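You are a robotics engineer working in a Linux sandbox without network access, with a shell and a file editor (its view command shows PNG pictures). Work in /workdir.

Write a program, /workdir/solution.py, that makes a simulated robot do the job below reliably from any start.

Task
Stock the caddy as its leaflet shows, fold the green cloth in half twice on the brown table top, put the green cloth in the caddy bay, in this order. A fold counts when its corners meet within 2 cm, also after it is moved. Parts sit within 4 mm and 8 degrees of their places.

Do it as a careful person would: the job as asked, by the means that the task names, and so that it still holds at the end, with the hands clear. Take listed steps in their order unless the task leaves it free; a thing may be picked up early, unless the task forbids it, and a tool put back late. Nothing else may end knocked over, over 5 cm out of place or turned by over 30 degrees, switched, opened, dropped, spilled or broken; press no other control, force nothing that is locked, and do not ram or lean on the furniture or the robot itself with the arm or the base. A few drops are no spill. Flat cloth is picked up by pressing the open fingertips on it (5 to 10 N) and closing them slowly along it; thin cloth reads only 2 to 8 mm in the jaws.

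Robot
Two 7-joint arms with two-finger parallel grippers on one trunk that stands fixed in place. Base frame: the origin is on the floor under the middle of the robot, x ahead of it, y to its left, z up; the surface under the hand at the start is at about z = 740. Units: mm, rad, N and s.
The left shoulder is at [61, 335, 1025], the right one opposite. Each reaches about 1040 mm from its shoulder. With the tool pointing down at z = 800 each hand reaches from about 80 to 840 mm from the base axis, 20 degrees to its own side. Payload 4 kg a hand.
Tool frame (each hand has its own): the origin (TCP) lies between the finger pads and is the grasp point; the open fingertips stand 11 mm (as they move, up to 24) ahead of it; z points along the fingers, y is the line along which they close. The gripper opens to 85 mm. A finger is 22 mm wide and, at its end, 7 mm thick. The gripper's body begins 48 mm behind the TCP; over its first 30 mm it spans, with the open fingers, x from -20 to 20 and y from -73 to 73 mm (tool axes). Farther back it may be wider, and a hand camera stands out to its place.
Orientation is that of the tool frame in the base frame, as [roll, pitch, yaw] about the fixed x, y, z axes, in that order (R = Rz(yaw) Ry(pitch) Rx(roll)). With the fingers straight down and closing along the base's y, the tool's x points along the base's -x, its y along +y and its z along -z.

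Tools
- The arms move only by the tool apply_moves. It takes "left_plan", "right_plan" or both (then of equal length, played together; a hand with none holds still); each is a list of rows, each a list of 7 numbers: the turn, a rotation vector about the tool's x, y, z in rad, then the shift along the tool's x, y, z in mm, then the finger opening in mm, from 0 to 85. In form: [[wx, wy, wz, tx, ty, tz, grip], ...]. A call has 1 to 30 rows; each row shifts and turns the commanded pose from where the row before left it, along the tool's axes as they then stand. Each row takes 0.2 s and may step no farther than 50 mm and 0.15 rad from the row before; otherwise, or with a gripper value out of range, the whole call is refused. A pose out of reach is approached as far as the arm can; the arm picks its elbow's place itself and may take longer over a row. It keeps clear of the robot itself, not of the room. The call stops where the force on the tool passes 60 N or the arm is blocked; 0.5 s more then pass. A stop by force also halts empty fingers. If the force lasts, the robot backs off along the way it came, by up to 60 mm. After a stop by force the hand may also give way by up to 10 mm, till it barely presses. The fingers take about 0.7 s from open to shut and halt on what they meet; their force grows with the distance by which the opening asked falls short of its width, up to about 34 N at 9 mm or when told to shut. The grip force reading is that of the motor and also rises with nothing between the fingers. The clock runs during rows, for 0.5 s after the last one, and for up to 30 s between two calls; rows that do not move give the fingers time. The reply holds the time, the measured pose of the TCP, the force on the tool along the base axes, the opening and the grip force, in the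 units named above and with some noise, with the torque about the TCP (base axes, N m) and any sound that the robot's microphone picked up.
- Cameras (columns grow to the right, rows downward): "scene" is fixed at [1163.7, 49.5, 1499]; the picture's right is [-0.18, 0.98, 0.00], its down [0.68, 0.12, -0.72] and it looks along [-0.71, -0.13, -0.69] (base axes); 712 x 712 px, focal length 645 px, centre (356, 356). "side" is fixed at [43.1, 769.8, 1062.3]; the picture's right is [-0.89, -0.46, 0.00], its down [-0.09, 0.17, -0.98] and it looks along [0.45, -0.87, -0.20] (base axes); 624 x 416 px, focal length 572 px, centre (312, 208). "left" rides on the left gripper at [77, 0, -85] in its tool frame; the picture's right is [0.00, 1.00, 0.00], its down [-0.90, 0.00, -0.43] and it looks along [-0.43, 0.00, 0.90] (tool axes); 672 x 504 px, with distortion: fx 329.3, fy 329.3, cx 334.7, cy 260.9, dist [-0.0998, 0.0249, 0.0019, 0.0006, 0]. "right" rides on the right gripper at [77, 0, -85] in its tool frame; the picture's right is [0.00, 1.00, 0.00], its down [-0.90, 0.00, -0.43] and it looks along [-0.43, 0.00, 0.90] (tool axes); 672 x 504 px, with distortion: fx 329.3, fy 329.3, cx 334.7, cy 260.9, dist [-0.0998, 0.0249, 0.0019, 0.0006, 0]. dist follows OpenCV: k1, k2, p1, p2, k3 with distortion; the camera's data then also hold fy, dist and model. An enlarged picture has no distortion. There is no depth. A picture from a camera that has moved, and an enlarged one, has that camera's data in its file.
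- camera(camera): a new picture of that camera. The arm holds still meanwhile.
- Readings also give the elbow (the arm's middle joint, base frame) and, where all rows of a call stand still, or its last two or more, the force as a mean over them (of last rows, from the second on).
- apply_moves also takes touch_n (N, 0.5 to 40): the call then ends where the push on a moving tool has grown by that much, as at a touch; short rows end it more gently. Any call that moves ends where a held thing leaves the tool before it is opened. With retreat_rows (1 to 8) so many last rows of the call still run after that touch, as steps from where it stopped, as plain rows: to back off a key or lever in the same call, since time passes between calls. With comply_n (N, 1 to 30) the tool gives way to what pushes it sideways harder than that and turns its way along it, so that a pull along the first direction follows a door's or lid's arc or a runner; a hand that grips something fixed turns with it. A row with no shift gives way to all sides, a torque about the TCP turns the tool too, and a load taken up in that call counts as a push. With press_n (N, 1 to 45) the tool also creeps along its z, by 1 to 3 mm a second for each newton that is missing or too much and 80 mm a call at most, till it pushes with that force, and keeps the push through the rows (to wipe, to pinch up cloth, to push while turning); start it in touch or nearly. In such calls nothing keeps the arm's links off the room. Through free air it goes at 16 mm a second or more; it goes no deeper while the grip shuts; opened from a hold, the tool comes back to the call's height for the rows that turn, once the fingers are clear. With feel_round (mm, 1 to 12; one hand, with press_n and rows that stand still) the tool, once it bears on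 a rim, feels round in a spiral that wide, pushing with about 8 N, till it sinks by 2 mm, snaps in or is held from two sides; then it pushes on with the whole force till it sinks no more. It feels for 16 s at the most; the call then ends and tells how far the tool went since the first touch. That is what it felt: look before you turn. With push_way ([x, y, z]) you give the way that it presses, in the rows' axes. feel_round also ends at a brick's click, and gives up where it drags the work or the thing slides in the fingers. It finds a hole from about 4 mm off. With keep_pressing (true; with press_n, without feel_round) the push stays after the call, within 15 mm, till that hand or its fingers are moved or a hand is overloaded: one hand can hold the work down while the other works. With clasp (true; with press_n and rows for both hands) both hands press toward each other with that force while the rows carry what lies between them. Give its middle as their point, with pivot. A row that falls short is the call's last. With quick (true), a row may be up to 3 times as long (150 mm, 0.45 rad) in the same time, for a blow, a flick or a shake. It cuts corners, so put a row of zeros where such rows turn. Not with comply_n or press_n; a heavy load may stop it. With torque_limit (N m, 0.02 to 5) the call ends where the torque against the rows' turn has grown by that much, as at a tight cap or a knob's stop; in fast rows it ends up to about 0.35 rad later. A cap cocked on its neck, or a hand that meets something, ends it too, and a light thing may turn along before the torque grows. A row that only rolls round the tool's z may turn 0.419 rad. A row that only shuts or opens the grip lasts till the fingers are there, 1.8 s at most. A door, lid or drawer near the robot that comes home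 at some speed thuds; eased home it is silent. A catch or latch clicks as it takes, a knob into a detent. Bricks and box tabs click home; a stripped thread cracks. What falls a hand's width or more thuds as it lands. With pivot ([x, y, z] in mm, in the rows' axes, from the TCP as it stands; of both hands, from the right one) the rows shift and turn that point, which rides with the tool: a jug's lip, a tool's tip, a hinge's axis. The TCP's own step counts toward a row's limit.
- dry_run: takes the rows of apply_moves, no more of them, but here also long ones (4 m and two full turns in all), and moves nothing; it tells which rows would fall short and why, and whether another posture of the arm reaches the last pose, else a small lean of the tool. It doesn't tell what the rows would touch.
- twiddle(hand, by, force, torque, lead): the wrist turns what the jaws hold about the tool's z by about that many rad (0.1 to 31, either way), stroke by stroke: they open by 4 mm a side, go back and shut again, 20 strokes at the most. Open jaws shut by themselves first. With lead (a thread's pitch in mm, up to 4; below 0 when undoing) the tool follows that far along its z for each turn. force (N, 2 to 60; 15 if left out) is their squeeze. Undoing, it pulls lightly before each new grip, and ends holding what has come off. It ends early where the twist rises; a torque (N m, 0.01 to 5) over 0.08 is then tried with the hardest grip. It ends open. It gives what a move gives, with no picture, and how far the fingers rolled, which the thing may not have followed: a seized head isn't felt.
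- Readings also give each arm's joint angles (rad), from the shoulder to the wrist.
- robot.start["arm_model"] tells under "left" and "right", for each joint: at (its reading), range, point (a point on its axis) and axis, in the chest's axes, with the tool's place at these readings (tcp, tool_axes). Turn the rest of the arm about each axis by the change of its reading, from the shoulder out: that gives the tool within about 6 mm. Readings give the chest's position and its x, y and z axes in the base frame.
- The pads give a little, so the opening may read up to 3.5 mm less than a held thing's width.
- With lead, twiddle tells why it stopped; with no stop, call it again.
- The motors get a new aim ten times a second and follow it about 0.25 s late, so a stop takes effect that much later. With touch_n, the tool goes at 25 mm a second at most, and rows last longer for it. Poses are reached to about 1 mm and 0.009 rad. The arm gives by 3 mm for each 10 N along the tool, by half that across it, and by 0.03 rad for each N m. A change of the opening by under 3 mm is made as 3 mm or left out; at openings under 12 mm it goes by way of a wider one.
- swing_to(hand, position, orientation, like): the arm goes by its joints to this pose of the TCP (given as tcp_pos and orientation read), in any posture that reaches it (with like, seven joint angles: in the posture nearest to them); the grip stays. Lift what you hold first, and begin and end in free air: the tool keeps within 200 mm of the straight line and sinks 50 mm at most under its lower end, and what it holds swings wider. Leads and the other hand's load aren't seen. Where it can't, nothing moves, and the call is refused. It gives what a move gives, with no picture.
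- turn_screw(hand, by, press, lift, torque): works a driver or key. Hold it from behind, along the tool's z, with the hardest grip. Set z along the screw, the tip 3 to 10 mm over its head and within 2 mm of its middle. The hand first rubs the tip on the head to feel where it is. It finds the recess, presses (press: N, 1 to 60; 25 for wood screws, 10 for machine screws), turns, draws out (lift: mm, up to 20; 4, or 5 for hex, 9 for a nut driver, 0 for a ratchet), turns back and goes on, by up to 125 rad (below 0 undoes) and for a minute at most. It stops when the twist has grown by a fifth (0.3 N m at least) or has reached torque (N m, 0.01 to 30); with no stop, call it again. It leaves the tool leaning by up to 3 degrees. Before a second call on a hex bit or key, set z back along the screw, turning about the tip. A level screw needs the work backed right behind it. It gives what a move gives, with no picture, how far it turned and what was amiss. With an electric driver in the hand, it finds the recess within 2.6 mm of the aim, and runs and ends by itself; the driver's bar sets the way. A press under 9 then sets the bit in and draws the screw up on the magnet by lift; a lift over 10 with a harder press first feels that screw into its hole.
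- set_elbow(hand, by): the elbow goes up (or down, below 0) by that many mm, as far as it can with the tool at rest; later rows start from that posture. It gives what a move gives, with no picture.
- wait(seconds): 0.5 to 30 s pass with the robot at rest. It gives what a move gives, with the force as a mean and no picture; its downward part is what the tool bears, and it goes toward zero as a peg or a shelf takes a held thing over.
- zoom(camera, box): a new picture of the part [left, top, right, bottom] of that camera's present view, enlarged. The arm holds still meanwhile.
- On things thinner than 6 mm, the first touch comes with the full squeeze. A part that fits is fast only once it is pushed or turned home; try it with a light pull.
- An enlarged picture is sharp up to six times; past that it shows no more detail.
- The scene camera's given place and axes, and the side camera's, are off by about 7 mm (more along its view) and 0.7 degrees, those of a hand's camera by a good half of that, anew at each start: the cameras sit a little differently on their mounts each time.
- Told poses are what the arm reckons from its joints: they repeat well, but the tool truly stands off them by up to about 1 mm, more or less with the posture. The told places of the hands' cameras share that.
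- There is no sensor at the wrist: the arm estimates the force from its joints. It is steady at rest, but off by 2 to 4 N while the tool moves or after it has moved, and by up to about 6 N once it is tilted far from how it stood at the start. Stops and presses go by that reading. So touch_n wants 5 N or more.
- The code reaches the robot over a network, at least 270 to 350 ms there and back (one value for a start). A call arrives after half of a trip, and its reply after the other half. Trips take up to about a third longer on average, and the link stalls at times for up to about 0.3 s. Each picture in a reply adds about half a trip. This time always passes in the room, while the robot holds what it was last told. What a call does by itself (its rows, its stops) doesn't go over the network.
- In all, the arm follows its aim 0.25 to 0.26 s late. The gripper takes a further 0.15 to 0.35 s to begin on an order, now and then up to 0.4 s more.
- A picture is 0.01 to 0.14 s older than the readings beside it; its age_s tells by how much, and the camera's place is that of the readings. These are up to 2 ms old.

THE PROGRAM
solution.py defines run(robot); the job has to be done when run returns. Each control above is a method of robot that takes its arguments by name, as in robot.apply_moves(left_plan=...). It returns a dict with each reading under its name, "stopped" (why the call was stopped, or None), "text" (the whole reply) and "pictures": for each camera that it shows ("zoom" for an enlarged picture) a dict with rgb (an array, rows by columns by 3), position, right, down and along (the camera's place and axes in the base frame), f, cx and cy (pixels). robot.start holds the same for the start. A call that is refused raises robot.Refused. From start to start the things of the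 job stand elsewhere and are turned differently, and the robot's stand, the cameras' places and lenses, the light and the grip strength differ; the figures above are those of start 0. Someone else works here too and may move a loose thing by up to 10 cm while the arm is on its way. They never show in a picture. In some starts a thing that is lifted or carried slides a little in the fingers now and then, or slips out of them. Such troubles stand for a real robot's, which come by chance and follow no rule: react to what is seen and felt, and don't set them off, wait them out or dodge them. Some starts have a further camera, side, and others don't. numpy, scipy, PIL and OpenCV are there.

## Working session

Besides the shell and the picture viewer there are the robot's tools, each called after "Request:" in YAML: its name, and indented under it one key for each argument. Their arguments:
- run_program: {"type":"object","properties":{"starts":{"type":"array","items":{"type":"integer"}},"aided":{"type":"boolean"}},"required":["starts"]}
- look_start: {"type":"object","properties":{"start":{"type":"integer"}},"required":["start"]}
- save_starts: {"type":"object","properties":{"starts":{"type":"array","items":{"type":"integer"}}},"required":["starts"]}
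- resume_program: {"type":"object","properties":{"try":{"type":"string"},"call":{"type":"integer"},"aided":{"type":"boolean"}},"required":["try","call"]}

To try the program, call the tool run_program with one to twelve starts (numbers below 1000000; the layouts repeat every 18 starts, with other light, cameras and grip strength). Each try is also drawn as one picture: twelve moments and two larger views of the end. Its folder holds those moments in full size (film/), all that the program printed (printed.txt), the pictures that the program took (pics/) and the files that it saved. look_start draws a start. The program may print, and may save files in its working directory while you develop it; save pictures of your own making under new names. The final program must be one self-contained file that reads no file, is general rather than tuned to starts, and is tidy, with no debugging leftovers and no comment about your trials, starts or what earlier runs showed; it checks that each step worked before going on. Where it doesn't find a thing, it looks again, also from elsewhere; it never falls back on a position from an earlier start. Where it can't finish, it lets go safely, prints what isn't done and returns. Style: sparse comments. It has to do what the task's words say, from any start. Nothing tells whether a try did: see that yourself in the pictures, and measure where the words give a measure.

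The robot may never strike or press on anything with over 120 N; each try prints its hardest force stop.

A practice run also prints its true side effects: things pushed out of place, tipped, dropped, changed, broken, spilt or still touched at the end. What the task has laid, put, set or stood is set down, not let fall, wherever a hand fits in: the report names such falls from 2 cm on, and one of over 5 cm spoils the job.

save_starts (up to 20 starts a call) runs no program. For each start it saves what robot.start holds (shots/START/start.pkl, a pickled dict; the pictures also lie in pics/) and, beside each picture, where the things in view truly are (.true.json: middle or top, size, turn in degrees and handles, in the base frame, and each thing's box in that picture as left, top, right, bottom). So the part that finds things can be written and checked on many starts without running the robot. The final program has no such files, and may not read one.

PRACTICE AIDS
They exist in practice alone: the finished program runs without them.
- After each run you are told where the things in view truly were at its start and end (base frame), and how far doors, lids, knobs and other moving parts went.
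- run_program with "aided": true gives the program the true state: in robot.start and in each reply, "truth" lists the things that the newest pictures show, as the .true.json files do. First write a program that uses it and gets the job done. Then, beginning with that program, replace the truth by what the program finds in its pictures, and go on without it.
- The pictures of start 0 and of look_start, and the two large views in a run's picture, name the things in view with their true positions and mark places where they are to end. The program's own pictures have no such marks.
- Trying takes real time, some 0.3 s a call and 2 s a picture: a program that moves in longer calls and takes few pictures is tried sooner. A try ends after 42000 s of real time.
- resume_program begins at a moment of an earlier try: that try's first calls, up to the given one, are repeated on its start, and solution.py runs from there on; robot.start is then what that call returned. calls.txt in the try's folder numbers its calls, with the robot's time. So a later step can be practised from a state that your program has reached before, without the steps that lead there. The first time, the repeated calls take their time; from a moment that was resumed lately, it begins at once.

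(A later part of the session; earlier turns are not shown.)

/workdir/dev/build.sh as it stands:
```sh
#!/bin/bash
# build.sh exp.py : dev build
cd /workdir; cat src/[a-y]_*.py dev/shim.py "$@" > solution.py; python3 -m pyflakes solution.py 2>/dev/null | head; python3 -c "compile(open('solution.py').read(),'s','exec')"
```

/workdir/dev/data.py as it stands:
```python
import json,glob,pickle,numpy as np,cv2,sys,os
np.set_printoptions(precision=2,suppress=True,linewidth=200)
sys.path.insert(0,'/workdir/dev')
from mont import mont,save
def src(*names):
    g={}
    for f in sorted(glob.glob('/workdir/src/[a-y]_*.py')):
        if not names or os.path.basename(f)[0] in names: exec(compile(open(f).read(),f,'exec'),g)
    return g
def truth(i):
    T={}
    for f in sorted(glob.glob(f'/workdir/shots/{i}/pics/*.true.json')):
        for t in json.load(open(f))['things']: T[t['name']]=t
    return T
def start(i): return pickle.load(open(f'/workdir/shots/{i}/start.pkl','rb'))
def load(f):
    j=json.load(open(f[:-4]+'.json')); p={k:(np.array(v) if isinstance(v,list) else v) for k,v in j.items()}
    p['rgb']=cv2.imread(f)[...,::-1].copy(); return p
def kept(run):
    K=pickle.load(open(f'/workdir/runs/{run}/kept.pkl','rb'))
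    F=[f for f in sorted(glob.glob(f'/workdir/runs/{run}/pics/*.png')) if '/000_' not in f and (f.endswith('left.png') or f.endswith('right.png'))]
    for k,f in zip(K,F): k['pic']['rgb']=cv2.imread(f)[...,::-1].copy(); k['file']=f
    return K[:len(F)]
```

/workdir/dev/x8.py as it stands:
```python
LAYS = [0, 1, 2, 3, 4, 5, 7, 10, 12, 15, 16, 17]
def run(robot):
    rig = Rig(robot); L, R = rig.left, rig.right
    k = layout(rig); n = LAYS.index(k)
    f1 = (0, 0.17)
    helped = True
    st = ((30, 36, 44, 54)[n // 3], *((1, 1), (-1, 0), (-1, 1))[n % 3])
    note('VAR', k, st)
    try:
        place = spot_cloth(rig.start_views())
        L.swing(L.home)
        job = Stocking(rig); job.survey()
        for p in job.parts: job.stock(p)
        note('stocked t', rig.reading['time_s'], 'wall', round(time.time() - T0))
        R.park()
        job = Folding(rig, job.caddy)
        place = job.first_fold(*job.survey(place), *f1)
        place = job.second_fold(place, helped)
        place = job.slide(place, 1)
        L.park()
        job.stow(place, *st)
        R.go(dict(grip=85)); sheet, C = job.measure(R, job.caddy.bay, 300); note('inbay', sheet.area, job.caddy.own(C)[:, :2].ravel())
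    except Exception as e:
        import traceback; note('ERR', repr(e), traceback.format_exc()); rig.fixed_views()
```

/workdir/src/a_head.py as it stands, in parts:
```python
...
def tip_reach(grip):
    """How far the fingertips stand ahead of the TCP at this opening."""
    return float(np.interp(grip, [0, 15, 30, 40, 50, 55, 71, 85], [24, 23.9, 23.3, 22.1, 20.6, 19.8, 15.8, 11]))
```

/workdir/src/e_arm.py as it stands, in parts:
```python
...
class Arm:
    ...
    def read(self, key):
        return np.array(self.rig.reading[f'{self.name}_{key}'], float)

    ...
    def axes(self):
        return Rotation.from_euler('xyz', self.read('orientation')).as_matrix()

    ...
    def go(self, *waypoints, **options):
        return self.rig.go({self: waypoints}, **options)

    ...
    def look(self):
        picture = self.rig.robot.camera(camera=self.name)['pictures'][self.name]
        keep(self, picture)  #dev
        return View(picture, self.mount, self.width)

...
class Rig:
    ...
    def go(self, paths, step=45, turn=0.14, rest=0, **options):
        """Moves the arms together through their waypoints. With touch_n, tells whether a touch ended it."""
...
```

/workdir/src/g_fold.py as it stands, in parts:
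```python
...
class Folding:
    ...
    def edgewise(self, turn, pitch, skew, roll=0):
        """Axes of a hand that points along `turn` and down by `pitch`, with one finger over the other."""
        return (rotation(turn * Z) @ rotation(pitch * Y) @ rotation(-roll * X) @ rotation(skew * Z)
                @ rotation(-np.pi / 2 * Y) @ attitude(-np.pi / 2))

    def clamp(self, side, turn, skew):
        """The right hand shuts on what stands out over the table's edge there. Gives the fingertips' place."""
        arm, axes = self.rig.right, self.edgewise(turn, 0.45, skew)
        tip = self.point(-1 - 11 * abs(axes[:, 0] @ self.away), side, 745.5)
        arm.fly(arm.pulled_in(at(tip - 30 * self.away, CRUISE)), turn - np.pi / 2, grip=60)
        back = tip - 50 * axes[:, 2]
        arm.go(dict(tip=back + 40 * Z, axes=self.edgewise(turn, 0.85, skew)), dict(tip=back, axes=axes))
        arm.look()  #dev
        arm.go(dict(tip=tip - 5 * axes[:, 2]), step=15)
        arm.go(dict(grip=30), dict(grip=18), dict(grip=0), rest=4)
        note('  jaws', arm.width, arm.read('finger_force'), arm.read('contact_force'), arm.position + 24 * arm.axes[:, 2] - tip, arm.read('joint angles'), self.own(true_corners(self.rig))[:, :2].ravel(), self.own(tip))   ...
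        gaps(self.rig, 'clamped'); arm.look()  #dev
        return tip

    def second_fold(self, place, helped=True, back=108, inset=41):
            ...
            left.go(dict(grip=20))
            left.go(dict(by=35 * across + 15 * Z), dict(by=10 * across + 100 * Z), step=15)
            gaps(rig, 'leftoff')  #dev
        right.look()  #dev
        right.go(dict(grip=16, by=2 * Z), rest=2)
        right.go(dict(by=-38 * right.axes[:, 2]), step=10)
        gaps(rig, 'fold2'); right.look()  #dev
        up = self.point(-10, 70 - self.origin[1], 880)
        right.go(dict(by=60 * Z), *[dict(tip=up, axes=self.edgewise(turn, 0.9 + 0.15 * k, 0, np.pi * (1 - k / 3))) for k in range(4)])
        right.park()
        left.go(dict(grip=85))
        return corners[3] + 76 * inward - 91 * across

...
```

```bash
cd /workdir && python3 - <<'E'
s=open('src/g_fold.py').read()
s=s.replace("self.edgewise(turn, 0.9 + 0.15 * k, 0, np.pi * (1 - k / 3))) for k in range(4)])","self.edgewise(turn, 1.35 - 0.17 * k, 0, 0.7 * k)) for k in (3, 2, 1, 0)])")
s=s.replace("""        back = tip - 50 * axes[:, 2]
        arm.go(dict(tip=back + 40 * Z, axes=self.edgewise(turn, 0.85, skew)), dict(tip=back, axes=axes))
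        arm.look()  #dev
        arm.go(dict(tip=tip - 5 * axes[:, 2]), step=15)
""","""        back = tip - 27 * self.away + 4 * Z
        arm.go(dict(tip=back + 55 * Z, axes=self.edgewise(turn, 0.85, skew)), dict(tip=back, axes=self.edgewise(turn, 0.58, skew)))
        arm.look()  #dev
        arm.go(dict(tip=tip - 5 * axes[:, 2], axes=axes), step=12)
""")
open('src/g_fold.py','w').write(s)
E
python3 dev/t29.py v | cut -d'|' -f2,4 | grep -v None | sed -n '1,3p;6p;8p;16p'; dev/build.sh dev/x8.py; grep -h -E "^(pushed|fold1)" runs/021*/log.txt | cut -c1-100
```

```text
 l605 x27 n358 r1.3 b231 g69 p25 w12 t3 r493 | r654 x27 n417 r2.5 b165 g149 p99 w10 t4
 l630 x118 n409 r1.1 b144 g69 p28 w25 t3 r589 | r706 x138 n440 r2.4 b181 g83 p89 w5 t4
 l621 x27 n341 r1.3 b231 g69 p99 w13 t3 r490 | r646 x27 n411 r2.5 b165 g165 p30 w11 t4
 l584 x68 n395 r1.2 b128 g69 p24 w12 t3 r573 | r692 x86 n432 r2.4 b166 g79 p88 w6 t4
 l539 x18 n377 r1.3 b134 g69 p20 w17 t3 r558 | r663 x34 n421 r2.5 b163 g92 p95 w6 t4
 l563 x18 n371 r1.3 b166 g69 p99 w12 t3 r526 | r650 x29 n420 r2.5 b165 g120 p56 w9 t4
fold1 [[300, -148, 738], [306, -142, 735], [365, 218, 741], [363, 213, 743]] [  9   6 366 365 372 36
fold1 [[402, -45, 736], [405, -38, 735], [462, 320, 741], [459, 316, 742]] [  8   5 366 363 370 358]
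pushed [[401, 319, 729], [400, 314, 732], [411, 321, 730], [407, 317, 732]] [ 6  6  7 13 10  8] 787.
fold1 [[300, -172, 731], [305, -164, 730], [363, 194, 741], [360, 188, 742]] [  9   7 365 363 372 35
fold1 [[307, -210, 723], [311, -199, 720], [312, 163, 721], [308, 155, 723]] [ 12   9 365 362 373 35
fold1 [[354, -60, 740], [370, -55, 740], [411, 308, 741], [409, 298, 743]] [ 17  10 362 365 372 355]
pushed [[352, 299, 734], [363, 294, 743], [358, 316, 730], [356, 307, 734]] [15 10  9 26 18 17] 770.
fold1 [[299, -185, 733], [304, -177, 731], [365, 181, 741], [362, 175, 742]] [ 10   7 366 363 372 35
fold1 [[300, -179, 737], [306, -171, 734], [364, 187, 741], [361, 181, 742]] [ 10   7 365 363 372 35
fold1 [[357, -165, 735], [360, -154, 732], [361, 208, 722], [357, 201, 725]] [ 12   9 366 362 373 35
pushed [[370, 208, 740], [371, 199, 745], [364, 222, 716], [355, 217, 721]] [10 11 26 38 28 34] 777.
fold1 [[299, -204, 736], [305, -196, 732], [362, 163, 741], [359, 157, 742]] [ 11   7 366 364 372 35
fold1 [[350, -202, 737], [355, -195, 733], [414, 164, 741], [412, 159, 742]] [  9   5 366 364 372 35
pushed [[356, 162, 730], [351, 158, 738], [360, 160, 732], [358, 155, 733]] [10  5  8 11  5  9] 788.
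fold1 [[401, -112, 736], [406, -103, 734], [465, 254, 741], [462, 249, 742]] [ 10   6 366 362 372 35
pushed [[401, 249, 720], [398, 244, 727], [409, 252, 728], [407, 246, 728]] [ 9  6 10 14 12  9] 775.
fold1 [[307, -103, 730], [310, -92, 726], [316, 268, 715], [306, 262, 722]] [ 12  14 365 360 371 354
```

```bash
cd /workdir && python3 - <<'E'
s=open('src/g_fold.py').read()
s=s.replace("turn - np.pi / 2, grip=60)","turn - np.pi / 2, grip=70)")
s=s.replace("arm.go(dict(tip=tip - 5 * axes[:, 2], axes=axes), step=12)","arm.go(dict(to=tip - tip_reach(0) * axes[:, 2], axes=axes), step=12)")
open('src/g_fold.py','w').write(s)
E
python3 dev/t29.py v | cut -d'|' -f2,4 | grep -v None | sed -n '1p;8p'; dev/build.sh dev/x8.py
```

```text
 l605 x27 n358 r1.3 b231 g70 p25 w12 t3 r493 | r654 x28 n417 r2.5 b165 g149 p99 w10 t4
 l539 x18 n377 r1.3 b134 g70 p20 w17 t3 r558 | r663 x36 n421 r2.5 b163 g92 p95 w6 t4
```

Request:
run_program:
  starts: [162,163,164,165,166,167,169,172,174,177,178,179]
  aided: true

```text
start 162: the program ran to its end; ended at 317 s after 152 calls; force stops 0; side effects: none; picture: runs/022_start162/film.png
truly, at the start (base frame, mm): blue caddy middle [570.0, -308.0, 773.0], turned -90.0 degrees; filler tub middle [717.0, -27.0, 761.0], turned 116.0 degrees; roller sleeve middle [702.0, -115.0, 778.0], turned -26.0 degrees; stain bottle middle [401.0, -156.0, 773.0], turned 150.0 degrees; green cloth middle [548.0, 122.0, 741.0], its own corners [[386.0, -67.0, 741.0], [691.0, -67.0, 741.0], [699.0, 297.0, 741.0], [394.0, 298.0, 741.0]], 100% lying open; brown table top top [680.0, 225.0, 740.0], turned -90.0 degrees; caddy bay top [605.0, -308.0, 746.0], turned -90.0 degrees; white mailer right inner wall middle [490.0, 387.0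, 741.0], turned to 0.0 degrees (shut 90.0, open 0.0); white mailer right wall top middle [490.0, 419.0, 741.0], turned to 0.0 degrees (shut 90.0, open 0.0); white mailer right outer wall middle [490.0, 452.0, 741.0], turned to -0.0 degrees (shut 90.0, open 0.0); white mailer right back ear middle [575.0, 460.0, 741.0], turned to 0.0 degrees (shut 90.0, open 0.0); white mailer right front ear middle [405.0, 460.0, 741.0], turned to -0.0 degrees (shut 90.0, open 0.0); leaflet middle [870.0, -93.0, 873.0], turned -91.0 degrees; white mailer right lid wing middle [661.0, 471.0, 741.0], turned to 0.0 degrees (shut 90.0, open 0.0)
truly, at the end (base frame, mm): blue caddy middle [570.0, -309.0, 773.0], turned -90.0 degrees; filler tub middle [443.0, -250.0, 767.0], turned -11.0 degrees; roller sleeve middle [442.0, -315.0, 800.0], turned -102.0 degrees; stain bottle middle [443.0, -372.0, 779.0], turned -86.0 degrees; green cloth middle [620.0, -315.0, 757.0], its own corners [[681.0, -219.0, 747.0], [672.0, -224.0, 753.0], [671.0, -222.0, 747.0], [668.0, -225.0, 749.0]], 23% lying open; brown table top top [680.0, 225.0, 740.0], turned -90.0 degrees; caddy bay top [605.0, -308.0, 746.0], turned -90.0 degrees; white mailer right front ear middle [405.0, 460.0, 741.0], turned to -0.0 degrees (shut 90.0, open 0.0); white mailer front wall middle [404.0, 570.0, 741.0], turned to 0.0 degrees (shut 90.0, open 0.0); white mailer right outer wall middle [490.0, 452.0, 741.0], turned to -0.0 degrees (shut 90.0, open 0.0); white mailer right wall top middle [490.0, 419.0, 741.0], turned to 0.0 degrees (shut 90.0, open 0.0); white mailer middle [490.0, 570.0, 741.0], turned -90.0 degrees; white mailer right inner wall middle [490.0, 387.0, 741.0], turned to 0.0 degrees (shut 90.0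, open 0.0); white mailer right back ear middle [575.0, 460.0, 741.0], turned to 0.0 degrees (shut 90.0, open 0.0); white mailer left front ear middle [405.0, 680.0, 741.0], turned to -0.0 degrees (shut 90.0, open 0.0); white mailer back wall middle [576.0, 570.0, 741.0], turned to -0.0 degrees (shut 90.0, open 0.0)
truly, parts that move: white mailer right inner wall turns from 90 (shut) to 0 (open) degrees: 0 at the start, 0 to 0 on the way, 0 at the end; white mailer right wall top turns from 90 (shut) to 0 (open) degrees: 0 at the start, 0 to 0 on the way, 0 at the end; white mailer right outer wall turns from 90 (shut) to 0 (open) degrees: -0 at the start, -0 to -0 on the way, -0 at the end; white mailer right back ear turns from 90 (shut) to 0 (open) degrees: 0 at the start, 0 to 0 on the way, 0 at the end; white mailer right front ear turns from 90 (shut) to 0 (open) degrees: -0 at the start, -0 to -0 on the way, -0 at the end; white mailer right lid wing turns from 90 (shut) to 0 (open) degrees: 0 at the start, 0 to 0 on the way, 0 at the end; white mailer front wall turns from 90 (shut) to 0 (open) degrees: 0 at the start, 0 to 0 on the way, 0 at the end; white mailer left front ear turns from 90 (shut) to 0 (open) degrees: -0 at the start, -0 to -0 on the way, -0 at the end

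start 163: the program ran to its end; ended at 282 s after 132 calls; force stops 0; side effects: none; picture: runs/022_start163/film.png
truly, at the start (base frame, mm): blue caddy middle [617.0, -213.0, 773.0], turned -86.0 degrees; filler tub middle [536.0, -36.0, 761.0], turned -29.0 degrees; roller sleeve middle [692.0, -16.0, 778.0], turned 94.0 degrees; stain bottle middle [608.0, -17.0, 773.0], turned 150.0 degrees; green cloth middle [673.0, 227.0, 742.0], its own corners [[555.0, 15.0, 741.0], [810.0, 69.0, 741.0], [796.0, 418.0, 742.0], [495.0, 375.0, 741.0]], 99% lying open; brown table top top [780.0, 325.0, 740.0], turned -90.0 degrees; caddy bay top [652.0, -211.0, 746.0], turned -86.0 degrees
truly, at the end (base frame, mm): blue caddy middle [617.0, -213.0, 773.0], turned -86.0 degrees; filler tub middle [486.0, -163.0, 767.0], turned -80.0 degrees; roller sleeve middle [490.0, -227.0, 800.0], turned 69.0 degrees; stain bottle middle [495.0, -284.0, 779.0], turned -146.0 degrees; green cloth middle [673.0, -201.0, 764.0], its own corners [[734.0, -288.0, 749.0], [728.0, -276.0, 747.0], [729.0, -261.0, 767.0], [727.0, -279.0, 754.0]], 18% lying open; brown table top top [780.0, 325.0, 740.0], turned -90.0 degrees; caddy bay top [652.0, -211.0, 746.0], turned -86.0 degrees; white mailer right front ear middle [505.0, 560.0, 741.0], turned to -0.0 degrees (shut 90.0, open 0.0); leaflet middle [915.0, -95.0, 873.0], turned -89.0 degrees; white mailer right inner wall middle [590.0, 487.0, 741.0], turned to 0.0 degrees (shut 90.0, open 0.0); white mailer right wall top middle [590.0, 519.0, 741.0], turned to 0.0 degrees (shut 90.0, open 0.0); white mailer right outer wall middle [590.0, 552.0, 741.0], turned to -0.0 degrees (shut 90.0, open 0.0);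 white mailer front wall middle [504.0, 670.0, 741.0], turned to 0.0 degrees (shut 90.0, open 0.0); white mailer middle [590.0, 670.0, 741.0], turned -90.0 degrees; white mailer right back ear middle [674.0, 560.0, 741.0], turned to 0.0 degrees (shut 90.0, open 0.0); white mailer left front ear middle [505.0, 780.0, 741.0], turned to -0.0 degrees (shut 90.0, open 0.0)
truly, parts that move: white mailer right front ear turns from 90 (shut) to 0 (open) degrees: -0 at the start, -0 to -0 on the way, -0 at the end; white mailer right inner wall turns from 90 (shut) to 0 (open) degrees: 0 at the start, 0 to 0 on the way, 0 at the end; white mailer right wall top turns from 90 (shut) to 0 (open) degrees: 0 at the start, 0 to 0 on the way, 0 at the end; white mailer right outer wall turns from 90 (shut) to 0 (open) degrees: -0 at the start, -0 to -0 on the way, -0 at the end; white mailer front wall turns from 90 (shut) to 0 (open) degrees: 0 at the start, 0 to 0 on the way, 0 at the end; white mailer right back ear turns from 90 (shut) to 0 (open) degrees: 0 at the start, 0 to 0 on the way, 0 at the end; white mailer left front ear turns from 90 (shut) to 0 (open) degrees: -0 at the start, -0 to -0 on the way, -0 at the end; white mailer back wall turns from 90 (shut) to 0 (open) degrees: -0 at the start, -0 to -0 on the way, -0 at the end

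start 164: the program ran to its end; ended at 306 s after 133 calls; force stops 0; side effects: none; picture: runs/022_start164/film.png
truly, at the start (base frame, mm): blue caddy middle [559.0, -338.0, 773.0], turned 87.0 degrees; filler tub middle [486.0, -115.0, 761.0], turned -24.0 degrees; roller sleeve middle [725.0, -141.0, 778.0], turned 81.0 degrees; stain bottle middle [561.0, -146.0, 773.0], turned -150.0 degrees; green cloth middle [531.0, 128.0, 741.0], its own corners [[332.0, -22.0, 741.0], [630.0, -87.0, 741.0], [716.0, 267.0, 741.0], [418.0, 332.0, 741.0]], 100% lying open; brown table top top [680.0, 225.0, 740.0], turned -90.0 degrees; caddy bay top [524.0, -336.0, 746.0], turned 87.0 degrees; white mailer right inner wall middle [490.0, 387.0, 741.0], turned to 0.0 degrees (shut 90.0, open 0.0)
truly, at the end (base frame, mm): blue caddy middle [559.0, -338.0, 773.0], turned 87.0 degrees; filler tub middle [682.0, -406.0, 767.0], turned 92.0 degrees; roller sleeve middle [687.0, -339.0, 800.0], turned 137.0 degrees; stain bottle middle [690.0, -283.0, 779.0], turned 100.0 degrees; green cloth middle [560.0, -319.0, 761.0], its own corners [[607.0, -419.0, 752.0], [597.0, -419.0, 747.0], [603.0, -399.0, 755.0], [595.0, -403.0, 755.0]], 17% lying open; brown table top top [680.0, 225.0, 740.0], turned -90.0 degrees; caddy bay top [524.0, -336.0, 746.0], turned 87.0 degrees; white mailer right front ear middle [405.0, 460.0, 741.0], turned to -0.0 degrees (shut 90.0, open 0.0); white mailer front wall middle [404.0, 570.0, 741.0], turned to 0.0 degrees (shut 90.0, open 0.0); white mailer right outer wall middle [490.0, 452.0, 741.0], turned to -0.0 degrees (shut 90.0, open 0.0); white mailer right wall top middle [490.0, 419.0, 741.0], turned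 to 0.0 degrees (shut 90.0, open 0.0); white mailer middle [490.0, 570.0, 741.0], turned -90.0 degrees; white mailer right inner wall middle [490.0, 387.0, 741.0], turned to 0.0 degrees (shut 90.0, open 0.0); white mailer right back ear middle [574.0, 460.0, 741.0], turned to 0.0 degrees (shut 90.0, open 0.0); white mailer left front ear middle [405.0, 680.0, 741.0], turned to -0.0 degrees (shut 90.0, open 0.0); white mailer back wall middle [576.0, 570.0, 741.0], turned to -0.0 degrees (shut 90.0, open 0.0)
truly, parts that move: white mailer right inner wall turns from 90 (shut) to 0 (open) degrees: 0 at the start, 0 to 0 on the way, 0 at the end; white mailer right front ear turns from 90 (shut) to 0 (open) degrees: -0 at the start, -0 to -0 on the way, -0 at the end; white mailer front wall turns from 90 (shut) to 0 (open) degrees: 0 at the start, 0 to 0 on the way, 0 at the end; white mailer right outer wall turns from 90 (shut) to 0 (open) degrees: -0 at the start, -0 to -0 on the way, -0 at the end; white mailer right wall top turns from 90 (shut) to 0 (open) degrees: 0 at the start, 0 to 0 on the way, 0 at the end; white mailer right back ear turns from 90 (shut) to 0 (open) degrees: 0 at the start, 0 to 0 on the way, 0 at the end; white mailer left front ear turns from 90 (shut) to 0 (open) degrees: -0 at the start, -0 to -0 on the way, -0 at the end; white mailer back wall turns from 90 (shut) to 0 (open) degrees: -0 at the start, -0 to -0 on the way, -0 at the end

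start 165: the program ran to its end; ended at 293 s after 133 calls; force stops 0; side effects: none; picture: runs/022_start165/film.png
truly, at the start (base frame, mm): blue caddy middle [586.0, -272.0, 773.0], turned 98.0 degrees; filler tub middle [480.0, -79.0, 761.0], turned -69.0 degrees; roller sleeve middle [788.0, -63.0, 778.0], turned -115.0 degrees; stain bottle middle [580.0, -102.0, 773.0], turned 115.0 degrees; green cloth middle [553.0, 152.0, 741.0], its own corners [[400.0, -44.0, 741.0], [705.0, -30.0, 741.0], [697.0, 334.0, 741.0], [393.0, 321.0, 741.0]], 100% lying open; brown table top top [730.0, 275.0, 740.0], turned -90.0 degrees; caddy bay top [551.0, -276.0, 746.0], turned 98.0 degrees; white mailer right inner wall middle [540.0, 437.0, 741.0], turned to 0.0 degrees (shut 90.0, open 0.0); white mailer right wall top middle [540.0, 469.0, 741.0], turned to 0.0 degrees (shut 90.0, open 0.0); white mailer right outer wall middle [540.0, 502.0, 741.0], turned to -0.0 degrees (shut 90.0, open 0.0); white mailer right front ear middle [455.0, 510.0, 741.0], turned to -0.0 degrees (shut 90.0, open 0.0)
truly, at the end (base frame, mm): blue caddy middle [586.0, -272.0, 773.0], turned 98.0 degrees; filler tub middle [720.0, -314.0, 767.0], turned 111.0 degrees; roller sleeve middle [711.0, -248.0, 800.0], turned 163.0 degrees; stain bottle middle [704.0, -193.0, 779.0], turned 3.0 degrees; green cloth middle [567.0, -284.0, 757.0], its own corners [[615.0, -181.0, 747.0], [607.0, -191.0, 757.0], [612.0, -192.0, 747.0], [609.0, -194.0, 749.0]], 23% lying open; brown table top top [730.0, 275.0, 740.0], turned -90.0 degrees; caddy bay top [551.0, -276.0, 746.0], turned 98.0 degrees; white mailer right front ear middle [455.0, 510.0, 741.0], turned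 to -0.0 degrees (shut 90.0, open 0.0); white mailer front wall middle [454.0, 620.0, 741.0], turned to 0.0 degrees (shut 90.0, open 0.0); white mailer right wall top middle [540.0, 469.0, 741.0], turned to 0.0 degrees (shut 90.0, open 0.0); white mailer right outer wall middle [540.0, 502.0, 741.0], turned to -0.0 degrees (shut 90.0, open 0.0); white mailer right inner wall middle [540.0, 437.0, 741.0], turned to 0.0 degrees (shut 90.0, open 0.0); white mailer middle [540.0, 620.0, 741.0], turned -90.0 degrees; white mailer right back ear middle [624.0, 510.0, 741.0], turned to 0.0 degrees (shut 90.0, open 0.0); white mailer left front ear middle [455.0, 730.0, 741.0], turned to -0.0 degrees (shut 90.0, open 0.0); white mailer back wall middle [626.0, 620.0, 741.0], turned to -0.0 degrees (shut 90.0, open 0.0)
truly, parts that move: white mailer right inner wall turns from 90 (shut) to 0 (open) degrees: 0 at the start, 0 to 0 on the way, 0 at the end; white mailer right wall top turns from 90 (shut) to 0 (open) degrees: 0 at the start, 0 to 0 on the way, 0 at the end; white mailer right outer wall turns from 90 (shut) to 0 (open) degrees: -0 at the start, -0 to -0 on the way, -0 at the end; white mailer right front ear turns from 90 (shut) to 0 (open) degrees: -0 at the start, -0 to -0 on the way, -0 at the end; white mailer front wall turns from 90 (shut) to 0 (open) degrees: 0 at the start, 0 to 0 on the way, 0 at the end; white mailer right back ear turns from 90 (shut) to 0 (open) degrees: 0 at the start, 0 to 0 on the way, 0 at the end; white mailer left front ear turns from 90 (shut) to 0 (open) degrees: -0 at the start, -0 to -0 on the way, -0 at the end; white mailer back wall turns from 90 (shut) to 0 (open) degrees: -0 at the start, -0 to -0 on the way, -0 at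 the end

start 166: the program ran to its end; ended at 305 s after 141 calls; force stops 0; side effects: none; picture: runs/022_start166/film.png
truly, at the start (base frame, mm): blue caddy middle [513.0, -364.0, 773.0], turned -91.0 degrees; filler tub middle [706.0, -125.0, 761.0], turned 80.0 degrees; roller sleeve middle [653.0, -205.0, 778.0], turned -27.0 degrees; stain bottle middle [496.0, -170.0, 773.0], turned 81.0 degrees; green cloth middle [586.0, 98.0, 741.0], its own corners [[415.0, -83.0, 741.0], [719.0, -98.0, 741.0], [746.0, 266.0, 741.0], [441.0, 281.0, 741.0]], 100% lying open; brown table top top [680.0, 175.0, 740.0], turned -90.0 degrees; caddy bay top [548.0, -364.0, 746.0], turned -91.0 degrees; white mailer right inner wall middle [490.0, 337.0, 741.0], turned to 0.0 degrees (shut 90.0, open 0.0); white mailer right wall top middle [490.0, 369.0, 741.0], turned to 0.0 degrees (shut 90.0, open 0.0); white mailer right outer wall middle [490.0, 402.0, 741.0], turned to -0.0 degrees (shut 90.0, open 0.0); white mailer right back ear middle [575.0, 410.0, 741.0], turned to 0.0 degrees (shut 90.0, open 0.0); leaflet middle [877.0, -108.0, 873.0], turned -96.0 degrees; white mailer right front ear middle [405.0, 410.0, 741.0], turned to -0.0 degrees (shut 90.0, open 0.0); white mailer right lid wing middle [661.0, 422.0, 741.0], turned to 0.0 degrees (shut 90.0, open 0.0)
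truly, at the end (base frame, mm): blue caddy middle [513.0, -364.0, 773.0], turned -91.0 degrees; filler tub middle [386.0, -302.0, 767.0], turned -93.0 degrees; roller sleeve middle [385.0, -368.0, 800.0], turned -162.0 degrees; stain bottle middle [385.0, -425.0, 779.0], turned 155.0 degrees; green cloth middle [569.0, -359.0, 763.0], its own corners [[620.0, -453.0, 748.0], [611.0, -451.0, 747.0], [617.0, -414.0, 766.0], [609.0, -432.0, 769.0]], 18% lying open; brown table top top [680.0, 175.0, 740.0], turned -90.0 degrees; caddy bay top [548.0, -364.0, 746.0], turned -91.0 degrees; white mailer right front ear middle [405.0, 410.0, 741.0], turned to -0.0 degrees (shut 90.0, open 0.0); white mailer right outer wall middle [490.0, 402.0, 741.0], turned to -0.0 degrees (shut 90.0, open 0.0); white mailer right wall top middle [490.0, 369.0, 741.0], turned to 0.0 degrees (shut 90.0, open 0.0); white mailer right inner wall middle [490.0, 337.0, 741.0], turned to 0.0 degrees (shut 90.0, open 0.0); white mailer right back ear middle [575.0, 410.0, 741.0], turned to 0.0 degrees (shut 90.0, open 0.0); leaflet middle [877.0, -108.0, 873.0], turned -96.0 degrees
truly, parts that move: white mailer right inner wall turns from 90 (shut) to 0 (open) degrees: 0 at the start, 0 to 0 on the way, 0 at the end; white mailer right wall top turns from 90 (shut) to 0 (open) degrees: 0 at the start, 0 to 0 on the way, 0 at the end; white mailer right outer wall turns from 90 (shut) to 0 (open) degrees: -0 at the start, -0 to -0 on the way, -0 at the end; white mailer right back ear turns from 90 (shut) to 0 (open) degrees: 0 at the start, 0 to 0 on the way, 0 at the end; white mailer right front ear turns from 90 (shut) to 0 (open) degrees: -0 at the start, -0 to -0 on the way, -0 at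 the end; white mailer right lid wing turns from 90 (shut) to 0 (open) degrees: 0 at the start, 0 to 0 on the way, 0 at the end; white mailer front wall turns from 90 (shut) to 0 (open) degrees: 0 at the start, 0 to 0 on the way, 0 at the end; white mailer back wall turns from 90 (shut) to 0 (open) degrees: -0 at the start, -0 to -0 on the way, -0 at the end

start 167: the program ran to its end; ended at 828 s after 407 calls; force stops 0; side effects: none; picture: runs/022_start167/film.png
truly, at the start (base frame, mm): blue caddy middle [610.0, -221.0, 773.0], turned -94.0 degrees; filler tub middle [632.0, -48.0, 761.0], turned -83.0 degrees; roller sleeve middle [514.0, -35.0, 778.0], turned -174.0 degrees; stain bottle middle [711.0, -20.0, 773.0], turned -94.0 degrees; green cloth middle [572.0, 241.0, 741.0], its own corners [[412.0, 51.0, 741.0], [717.0, 53.0, 741.0], [723.0, 418.0, 741.0], [418.0, 415.0, 741.0]], 100% lying open; brown table top top [730.0, 325.0, 740.0], turned -90.0 degrees; caddy bay top [645.0, -223.0, 746.0], turned -94.0 degrees; white mailer right inner wall middle [540.0, 487.0, 741.0], turned to 0.0 degrees (shut 90.0, open 0.0); white mailer right wall top middle [540.0, 519.0, 741.0], turned to 0.0 degrees (shut 90.0, open 0.0); white mailer right outer wall middle [540.0, 552.0, 741.0], turned to -0.0 degrees (shut 90.0, open 0.0); white mailer right front ear middle [455.0, 560.0, 741.0], turned to -0.0 degrees (shut 90.0, open 0.0); white mailer right back ear middle [624.0, 560.0, 741.0], turned to 0.0 degrees (shut 90.0, open 0.0)
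truly, at the end (base frame, mm): blue caddy middle [581.0, -266.0, 773.0], turned -84.0 degrees; filler tub middle [448.0, -221.0, 767.0], turned -139.0 degrees; roller sleeve middle [454.0, -287.0, 800.0], turned 132.0 degrees; stain bottle middle [460.0, -342.0, 779.0], turned 31.0 degrees; green cloth middle [606.0, -163.0, 754.0], its own corners [[694.0, -323.0, 750.0], [679.0, -328.0, 747.0], [458.0, -64.0, 741.0], [462.0, -71.0, 743.0]], 43% lying open; brown table top top [730.0, 325.0, 740.0], turned -90.0 degrees; caddy bay top [615.0, -262.0, 746.0], turned -84.0 degrees; white mailer right front ear middle [455.0, 560.0, 741.0], turned to -0.0 degrees (shut 90.0, open 0.0); white mailer right inner wall middle [540.0, 487.0, 741.0], turned to 0.0 degrees (shut 90.0, open 0.0); white mailer right wall top middle [540.0, 519.0, 741.0], turned to 0.0 degrees (shut 90.0, open 0.0); white mailer right outer wall middle [540.0, 552.0, 741.0], turned to -0.0 degrees (shut 90.0, open 0.0); white mailer front wall middle [454.0, 670.0, 741.0], turned to 0.0 degrees (shut 90.0, open 0.0); white mailer middle [540.0, 670.0, 741.0], turned -90.0 degrees; white mailer right back ear middle [624.0, 560.0, 741.0], turned to 0.0 degrees (shut 90.0, open 0.0); white mailer left front ear middle [455.0, 780.0, 741.0], turned to -0.0 degrees (shut 90.0, open 0.0); white mailer back wall middle [626.0, 670.0, 741.0], turned to -0.0 degrees (shut 90.0, open 0.0)
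truly, parts that move: white mailer right inner wall turns from 90 (shut) to 0 (open) degrees: 0 at the start, 0 to 0 on the way, 0 at the end; white mailer right wall top turns from 90 (shut) to 0 (open) degrees: 0 at the start, 0 to 0 on the way, 0 at the end; white mailer right outer wall turns from 90 (shut) to 0 (open) degrees: -0 at the start, -0 to -0 on the way, -0 at the end; white mailer right front ear turns from 90 (shut) to 0 (open) degrees: -0 at the start, -0 to -0 on the way, -0 at the end; white mailer right back ear turns from 90 (shut) to 0 (open) degrees: 0 at the start, 0 to 0 on the way, 0 at the end; white mailer front wall turns from 90 (shut) to 0 (open) degrees: 0 at the start, 0 to 0 on the way, 0 at the end; white mailer left front ear turns from 90 (shut) to 0 (open) degrees: -0 at the start, -0 to -0 on the way, -0 at the end; white mailer back wall turns from 90 (shut) to 0 (open) degrees: -0 at the start, -0 to -0 on the way, -0 at the end

start 169: the program ran to its end; ended at 1879 s after 892 calls; force stops 0; side effects: none; picture: runs/022_start169/film.png
truly, at the start (base frame, mm): blue caddy middle [538.0, -224.0, 773.0], turned -89.0 degrees; filler tub middle [614.0, -35.0, 761.0], turned -85.0 degrees; roller sleeve middle [734.0, -25.0, 778.0], turned 23.0 degrees; stain bottle middle [514.0, -86.0, 773.0], turned -84.0 degrees; green cloth middle [545.0, 197.0, 741.0], its own corners [[389.0, 3.0, 741.0], [694.0, 12.0, 741.0], [691.0, 377.0, 741.0], [386.0, 368.0, 741.0]], 100% lying open; brown table top top [680.0, 325.0, 740.0], turned -90.0 degrees; caddy bay top [573.0, -223.0, 746.0], turned -89.0 degrees; leaflet middle [873.0, 107.0, 873.0], turned -91.0 degrees; white mailer right inner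 wall middle [490.0, 487.0, 741.0], turned to 0.0 degrees (shut 90.0, open 0.0)
truly, at the end (base frame, mm): blue caddy middle [538.0, -224.0, 773.0], turned -89.0 degrees; filler tub middle [573.0, -224.0, 767.0], turned -131.0 degrees; roller sleeve middle [734.0, -25.0, 778.0], turned 23.0 degrees; stain bottle middle [514.0, -86.0, 773.0], turned -84.0 degrees; green cloth middle [545.0, 197.0, 741.0], its own corners [[389.0, 3.0, 741.0], [694.0, 12.0, 741.0], [691.0, 377.0, 741.0], [386.0, 368.0, 741.0]], 100% lying open; brown table top top [680.0, 325.0, 740.0], turned -90.0 degrees; caddy bay top [573.0, -223.0, 746.0], turned -89.0 degrees; white mailer right front ear middle [405.0, 560.0, 741.0], turned to -0.0 degrees (shut 90.0, open 0.0); white mailer right inner wall middle [490.0, 487.0, 741.0], turned to 0.0 degrees (shut 90.0, open 0.0); white mailer right wall top middle [490.0, 519.0, 741.0], turned to 0.0 degrees (shut 90.0, open 0.0); white mailer right outer wall middle [490.0, 552.0, 741.0], turned to -0.0 degrees (shut 90.0, open 0.0); white mailer front wall middle [404.0, 670.0, 741.0], turned to 0.0 degrees (shut 90.0, open 0.0); white mailer right back ear middle [575.0, 560.0, 741.0], turned to 0.0 degrees (shut 90.0, open 0.0); white mailer middle [490.0, 670.0, 741.0], turned -90.0 degrees; white mailer back wall middle [576.0, 670.0, 741.0], turned to -0.0 degrees (shut 90.0, open 0.0); white mailer right lid wing middle [661.0, 571.0, 741.0], turned to 0.0 degrees (shut 90.0, open 0.0)
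truly, parts that move: white mailer right inner wall turns from 90 (shut) to 0 (open) degrees: 0 at the start, 0 to 0 on the way, 0 at the end; white mailer right front ear turns from 90 (shut) to 0 (open) degrees: -0 at the start, -0 to -0 on the way, -0 at the end; white mailer right wall top turns from 90 (shut) to 0 (open) degrees: 0 at the start, 0 to 0 on the way, 0 at the end; white mailer right outer wall turns from 90 (shut) to 0 (open) degrees: -0 at the start, -0 to -0 on the way, -0 at the end; white mailer front wall turns from 90 (shut) to 0 (open) degrees: 0 at the start, 0 to 0 on the way, 0 at the end; white mailer right back ear turns from 90 (shut) to 0 (open) degrees: 0 at the start, 0 to 0 on the way, 0 at the end; white mailer back wall turns from 90 (shut) to 0 (open) degrees: -0 at the start, -0 to -0 on the way, -0 at the end; white mailer right lid wing turns from 90 (shut) to 0 (open) degrees: 0 at the start, 0 to 0 on the way, 0 at the end

start 172: the program ran to its end; ended at 276 s after 132 calls; force stops 0; side effects: none; picture: runs/022_start172/film.png
truly, at the start (base frame, mm): blue caddy middle [553.0, -318.0, 773.0], turned -89.0 degrees; filler tub middle [372.0, -129.0, 761.0], turned 5.0 degrees; roller sleeve middle [582.0, -113.0, 778.0], turned -75.0 degrees; stain bottle middle [433.0, -138.0, 773.0], turned -106.0 degrees; green cloth middle [544.0, 156.0, 741.0], its own corners [[371.0, -24.0, 741.0], [676.0, -41.0, 741.0], [705.0, 323.0, 741.0], [400.0, 340.0, 741.0]], 100% lying open; brown table top top [680.0, 225.0, 740.0], turned -90.0 degrees; caddy bay top [588.0, -318.0, 746.0], turned -89.0 degrees; leaflet middle [871.0, -110.0, 873.0], turned -82.0 degrees
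truly, at the end (base frame, mm): blue caddy middle [553.0, -318.0, 773.0], turned -89.0 degrees; filler tub middle [423.0, -261.0, 767.0], turned -47.0 degrees; roller sleeve middle [425.0, -328.0, 800.0], turned -104.0 degrees; stain bottle middle [426.0, -383.0, 779.0], turned -66.0 degrees; green cloth middle [573.0, -242.0, 758.0], its own corners [[670.0, -378.0, 750.0], [659.0, -375.0, 747.0], [457.0, -135.0, 741.0], [459.0, -141.0, 743.0]], 37% lying open; brown table top top [680.0, 225.0, 740.0], turned -90.0 degrees; caddy bay top [587.0, -318.0, 746.0], turned -89.0 degrees; white mailer right front ear middle [405.0, 460.0, 741.0], turned to -0.0 degrees (shut 90.0, open 0.0); white mailer front wall middle [404.0, 570.0, 741.0], turned to 0.0 degrees (shut 90.0, open 0.0); white mailer right outer wall middle [490.0, 452.0, 741.0], turned to -0.0 degrees (shut 90.0, open 0.0); white mailer right wall top middle [490.0, 419.0, 741.0], turned to 0.0 degrees (shut 90.0, open 0.0); white mailer middle [490.0, 570.0, 741.0], turned -90.0 degrees; white mailer right inner wall middle [490.0, 387.0, 741.0], turned to 0.0 degrees (shut 90.0, open 0.0); white mailer right back ear middle [574.0, 460.0, 741.0], turned to 0.0 degrees (shut 90.0, open 0.0); white mailer left front ear middle [405.0, 680.0, 741.0], turned to -0.0 degrees (shut 90.0, open 0.0); white mailer back wall middle [576.0, 570.0, 741.0], turned to -0.0 degrees (shut 90.0, open 0.0)
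truly, parts that move: white mailer right front ear turns from 90 (shut) to 0 (open) degrees: -0 at the start, -0 to -0 on the way, -0 at the end; white mailer front wall turns from 90 (shut) to 0 (open) degrees: 0 at the start, 0 to 0 on the way, 0 at the end; white mailer right outer wall turns from 90 (shut) to 0 (open) degrees: -0 at the start, -0 to -0 on the way, -0 at the end; white mailer right wall top turns from 90 (shut) to 0 (open) degrees: 0 at the start, 0 to 0 on the way, 0 at the end; white mailer right inner wall turns from 90 (shut) to 0 (open) degrees: 0 at the start, 0 to 0 on the way, 0 at the end; white mailer right back ear turns from 90 (shut) to 0 (open) degrees: 0 at the start, 0 to 0 on the way, 0 at the end; white mailer left front ear turns from 90 (shut) to 0 (open) degrees: -0 at the start, -0 to -0 on the way, -0 at the end; white mailer back wall turns from 90 (shut) to 0 (open) degrees: -0 at the start, -0 to -0 on the way, -0 at the end

start 174: the program ran to its end; ended at 272 s after 132 calls; force stops 0; side effects: none; picture: runs/022_start174/film.png
truly, at the start (base frame, mm): blue caddy middle [587.0, -319.0, 773.0], turned -94.0 degrees; filler tub middle [425.0, -130.0, 761.0], turned 13.0 degrees; roller sleeve middle [685.0, -116.0, 778.0], turned 152.0 degrees; stain bottle middle [605.0, -159.0, 773.0], turned -123.0 degrees; green cloth middle [539.0, 150.0, 741.0], its own corners [[426.0, -71.0, 741.0], [722.0, 0.0, 741.0], [646.0, 356.0, 741.0], [349.0, 286.0, 741.0]], 100% lying open; brown table top top [680.0, 225.0, 740.0], turned -90.0 degrees; caddy bay top [622.0, -321.0, 746.0], turned -94.0 degrees
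truly, at the end (base frame, mm): blue caddy middle [587.0, -318.0, 773.0], turned -94.0 degrees; filler tub middle [463.0, -250.0, 767.0], turned 2.0 degrees; roller sleeve middle [458.0, -315.0, 800.0], turned 133.0 degrees; stain bottle middle [455.0, -372.0, 779.0], turned -50.0 degrees; green cloth middle [620.0, -226.0, 753.0], its own corners [[672.0, -407.0, 751.0], [661.0, -404.0, 747.0], [481.0, -109.0, 741.0], [483.0, -117.0, 743.0]], 46% lying open; brown table top top [680.0, 225.0, 740.0], turned -90.0 degrees; caddy bay top [621.0, -321.0, 746.0], turned -94.0 degrees; white mailer right front ear middle [405.0, 460.0, 741.0], turned to -0.0 degrees (shut 90.0, open 0.0); white mailer front wall middle [404.0, 570.0, 741.0], turned to 0.0 degrees (shut 90.0, open 0.0); white mailer right outer wall middle [490.0, 452.0, 741.0], turned to -0.0 degrees (shut 90.0, open 0.0); white mailer right wall top middle [490.0, 419.0, 741.0], turned to 0.0 degrees (shut 90.0, open 0.0); white mailer middle [490.0, 570.0, 741.0], turned -90.0 degrees; white mailer right inner wall middle [490.0, 387.0, 741.0], turned to 0.0 degrees (shut 90.0, open 0.0); white mailer right back ear middle [574.0, 460.0, 741.0], turned to 0.0 degrees (shut 90.0, open 0.0); white mailer left front ear middle [405.0, 680.0, 741.0], turned to -0.0 degrees (shut 90.0, open 0.0); white mailer back wall middle [576.0, 570.0, 741.0], turned to -0.0 degrees (shut 90.0, open 0.0)
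truly, parts that move: white mailer right front ear turns from 90 (shut) to 0 (open) degrees: -0 at the start, -0 to -0 on the way, -0 at the end; white mailer front wall turns from 90 (shut) to 0 (open) degrees: 0 at the start, 0 to 0 on the way, 0 at the end; white mailer right outer wall turns from 90 (shut) to 0 (open) degrees: -0 at the start, -0 to -0 on the way, -0 at the end; white mailer right wall top turns from 90 (shut) to 0 (open) degrees: 0 at the start, 0 to 0 on the way, 0 at the end; white mailer right inner wall turns from 90 (shut) to 0 (open) degrees: 0 at the start, 0 to 0 on the way, 0 at the end; white mailer right back ear turns from 90 (shut) to 0 (open) degrees: 0 at the start, 0 to 0 on the way, 0 at the end; white mailer left front ear turns from 90 (shut) to 0 (open) degrees: -0 at the start, -0 to -0 on the way, -0 at the end; white mailer back wall turns from 90 (shut) to 0 (open) degrees: -0 at the start, -0 to -0 on the way, -0 at the end

start 177: the program ran to its end; ended at 299 s after 133 calls; force stops 0; side effects: none; picture: runs/022_start177/film.png
truly, at the start (base frame, mm): blue caddy middle [571.0, -253.0, 773.0], turned 90.0 degrees; filler tub middle [468.0, -81.0, 761.0], turned -104.0 degrees; roller sleeve middle [541.0, -69.0, 778.0], turned 39.0 degrees; stain bottle middle [703.0, -9.0, 774.0], turned -43.0 degrees; green cloth middle [593.0, 180.0, 741.0], its own corners [[430.0, -8.0, 741.0], [734.0, -10.0, 741.0], [745.0, 354.0, 741.0], [442.0, 357.0, 741.0]], 100% lying open; brown table top top [680.0, 275.0, 740.0], turned -90.0 degrees; caddy bay top [536.0, -253.0, 746.0], turned 90.0 degrees; white mailer right inner wall middle [490.0, 437.0, 741.0], turned to 0.0 degrees (shut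 90.0, open 0.0); leaflet middle [887.0, -109.0, 873.0], turned -84.0 degrees; white mailer right wall top middle [490.0, 469.0, 741.0], turned to 0.0 degrees (shut 90.0, open 0.0)
truly, at the end (base frame, mm): blue caddy middle [570.0, -253.0, 773.0], turned 90.0 degrees; filler tub middle [697.0, -312.0, 767.0], turned 0.0 degrees; roller sleeve middle [698.0, -247.0, 800.0], turned 166.0 degrees; stain bottle middle [698.0, -192.0, 779.0], turned -156.0 degrees; green cloth middle [538.0, -257.0, 755.0], its own corners [[617.0, -174.0, 749.0], [610.0, -179.0, 751.0], [609.0, -173.0, 747.0], [604.0, -171.0, 748.0]], 25% lying open; brown table top top [680.0, 275.0, 740.0], turned -90.0 degrees; caddy bay top [535.0, -253.0, 746.0], turned 90.0 degrees; white mailer right front ear middle [405.0, 510.0, 741.0], turned to -0.0 degrees (shut 90.0, open 0.0); white mailer right wall top middle [490.0, 469.0, 741.0], turned to 0.0 degrees (shut 90.0, open 0.0); white mailer right outer wall middle [490.0, 502.0, 741.0], turned to -0.0 degrees (shut 90.0, open 0.0); white mailer right inner wall middle [490.0, 437.0, 741.0], turned to 0.0 degrees (shut 90.0, open 0.0); white mailer front wall middle [404.0, 620.0, 741.0], turned to 0.0 degrees (shut 90.0, open 0.0); white mailer middle [490.0, 620.0, 741.0], turned -90.0 degrees; white mailer right back ear middle [574.0, 510.0, 741.0], turned to 0.0 degrees (shut 90.0, open 0.0); white mailer back wall middle [576.0, 620.0, 741.0], turned to -0.0 degrees (shut 90.0, open 0.0); white mailer left front ear middle [405.0, 730.0, 741.0], turned to -0.0 degrees (shut 90.0, open 0.0)
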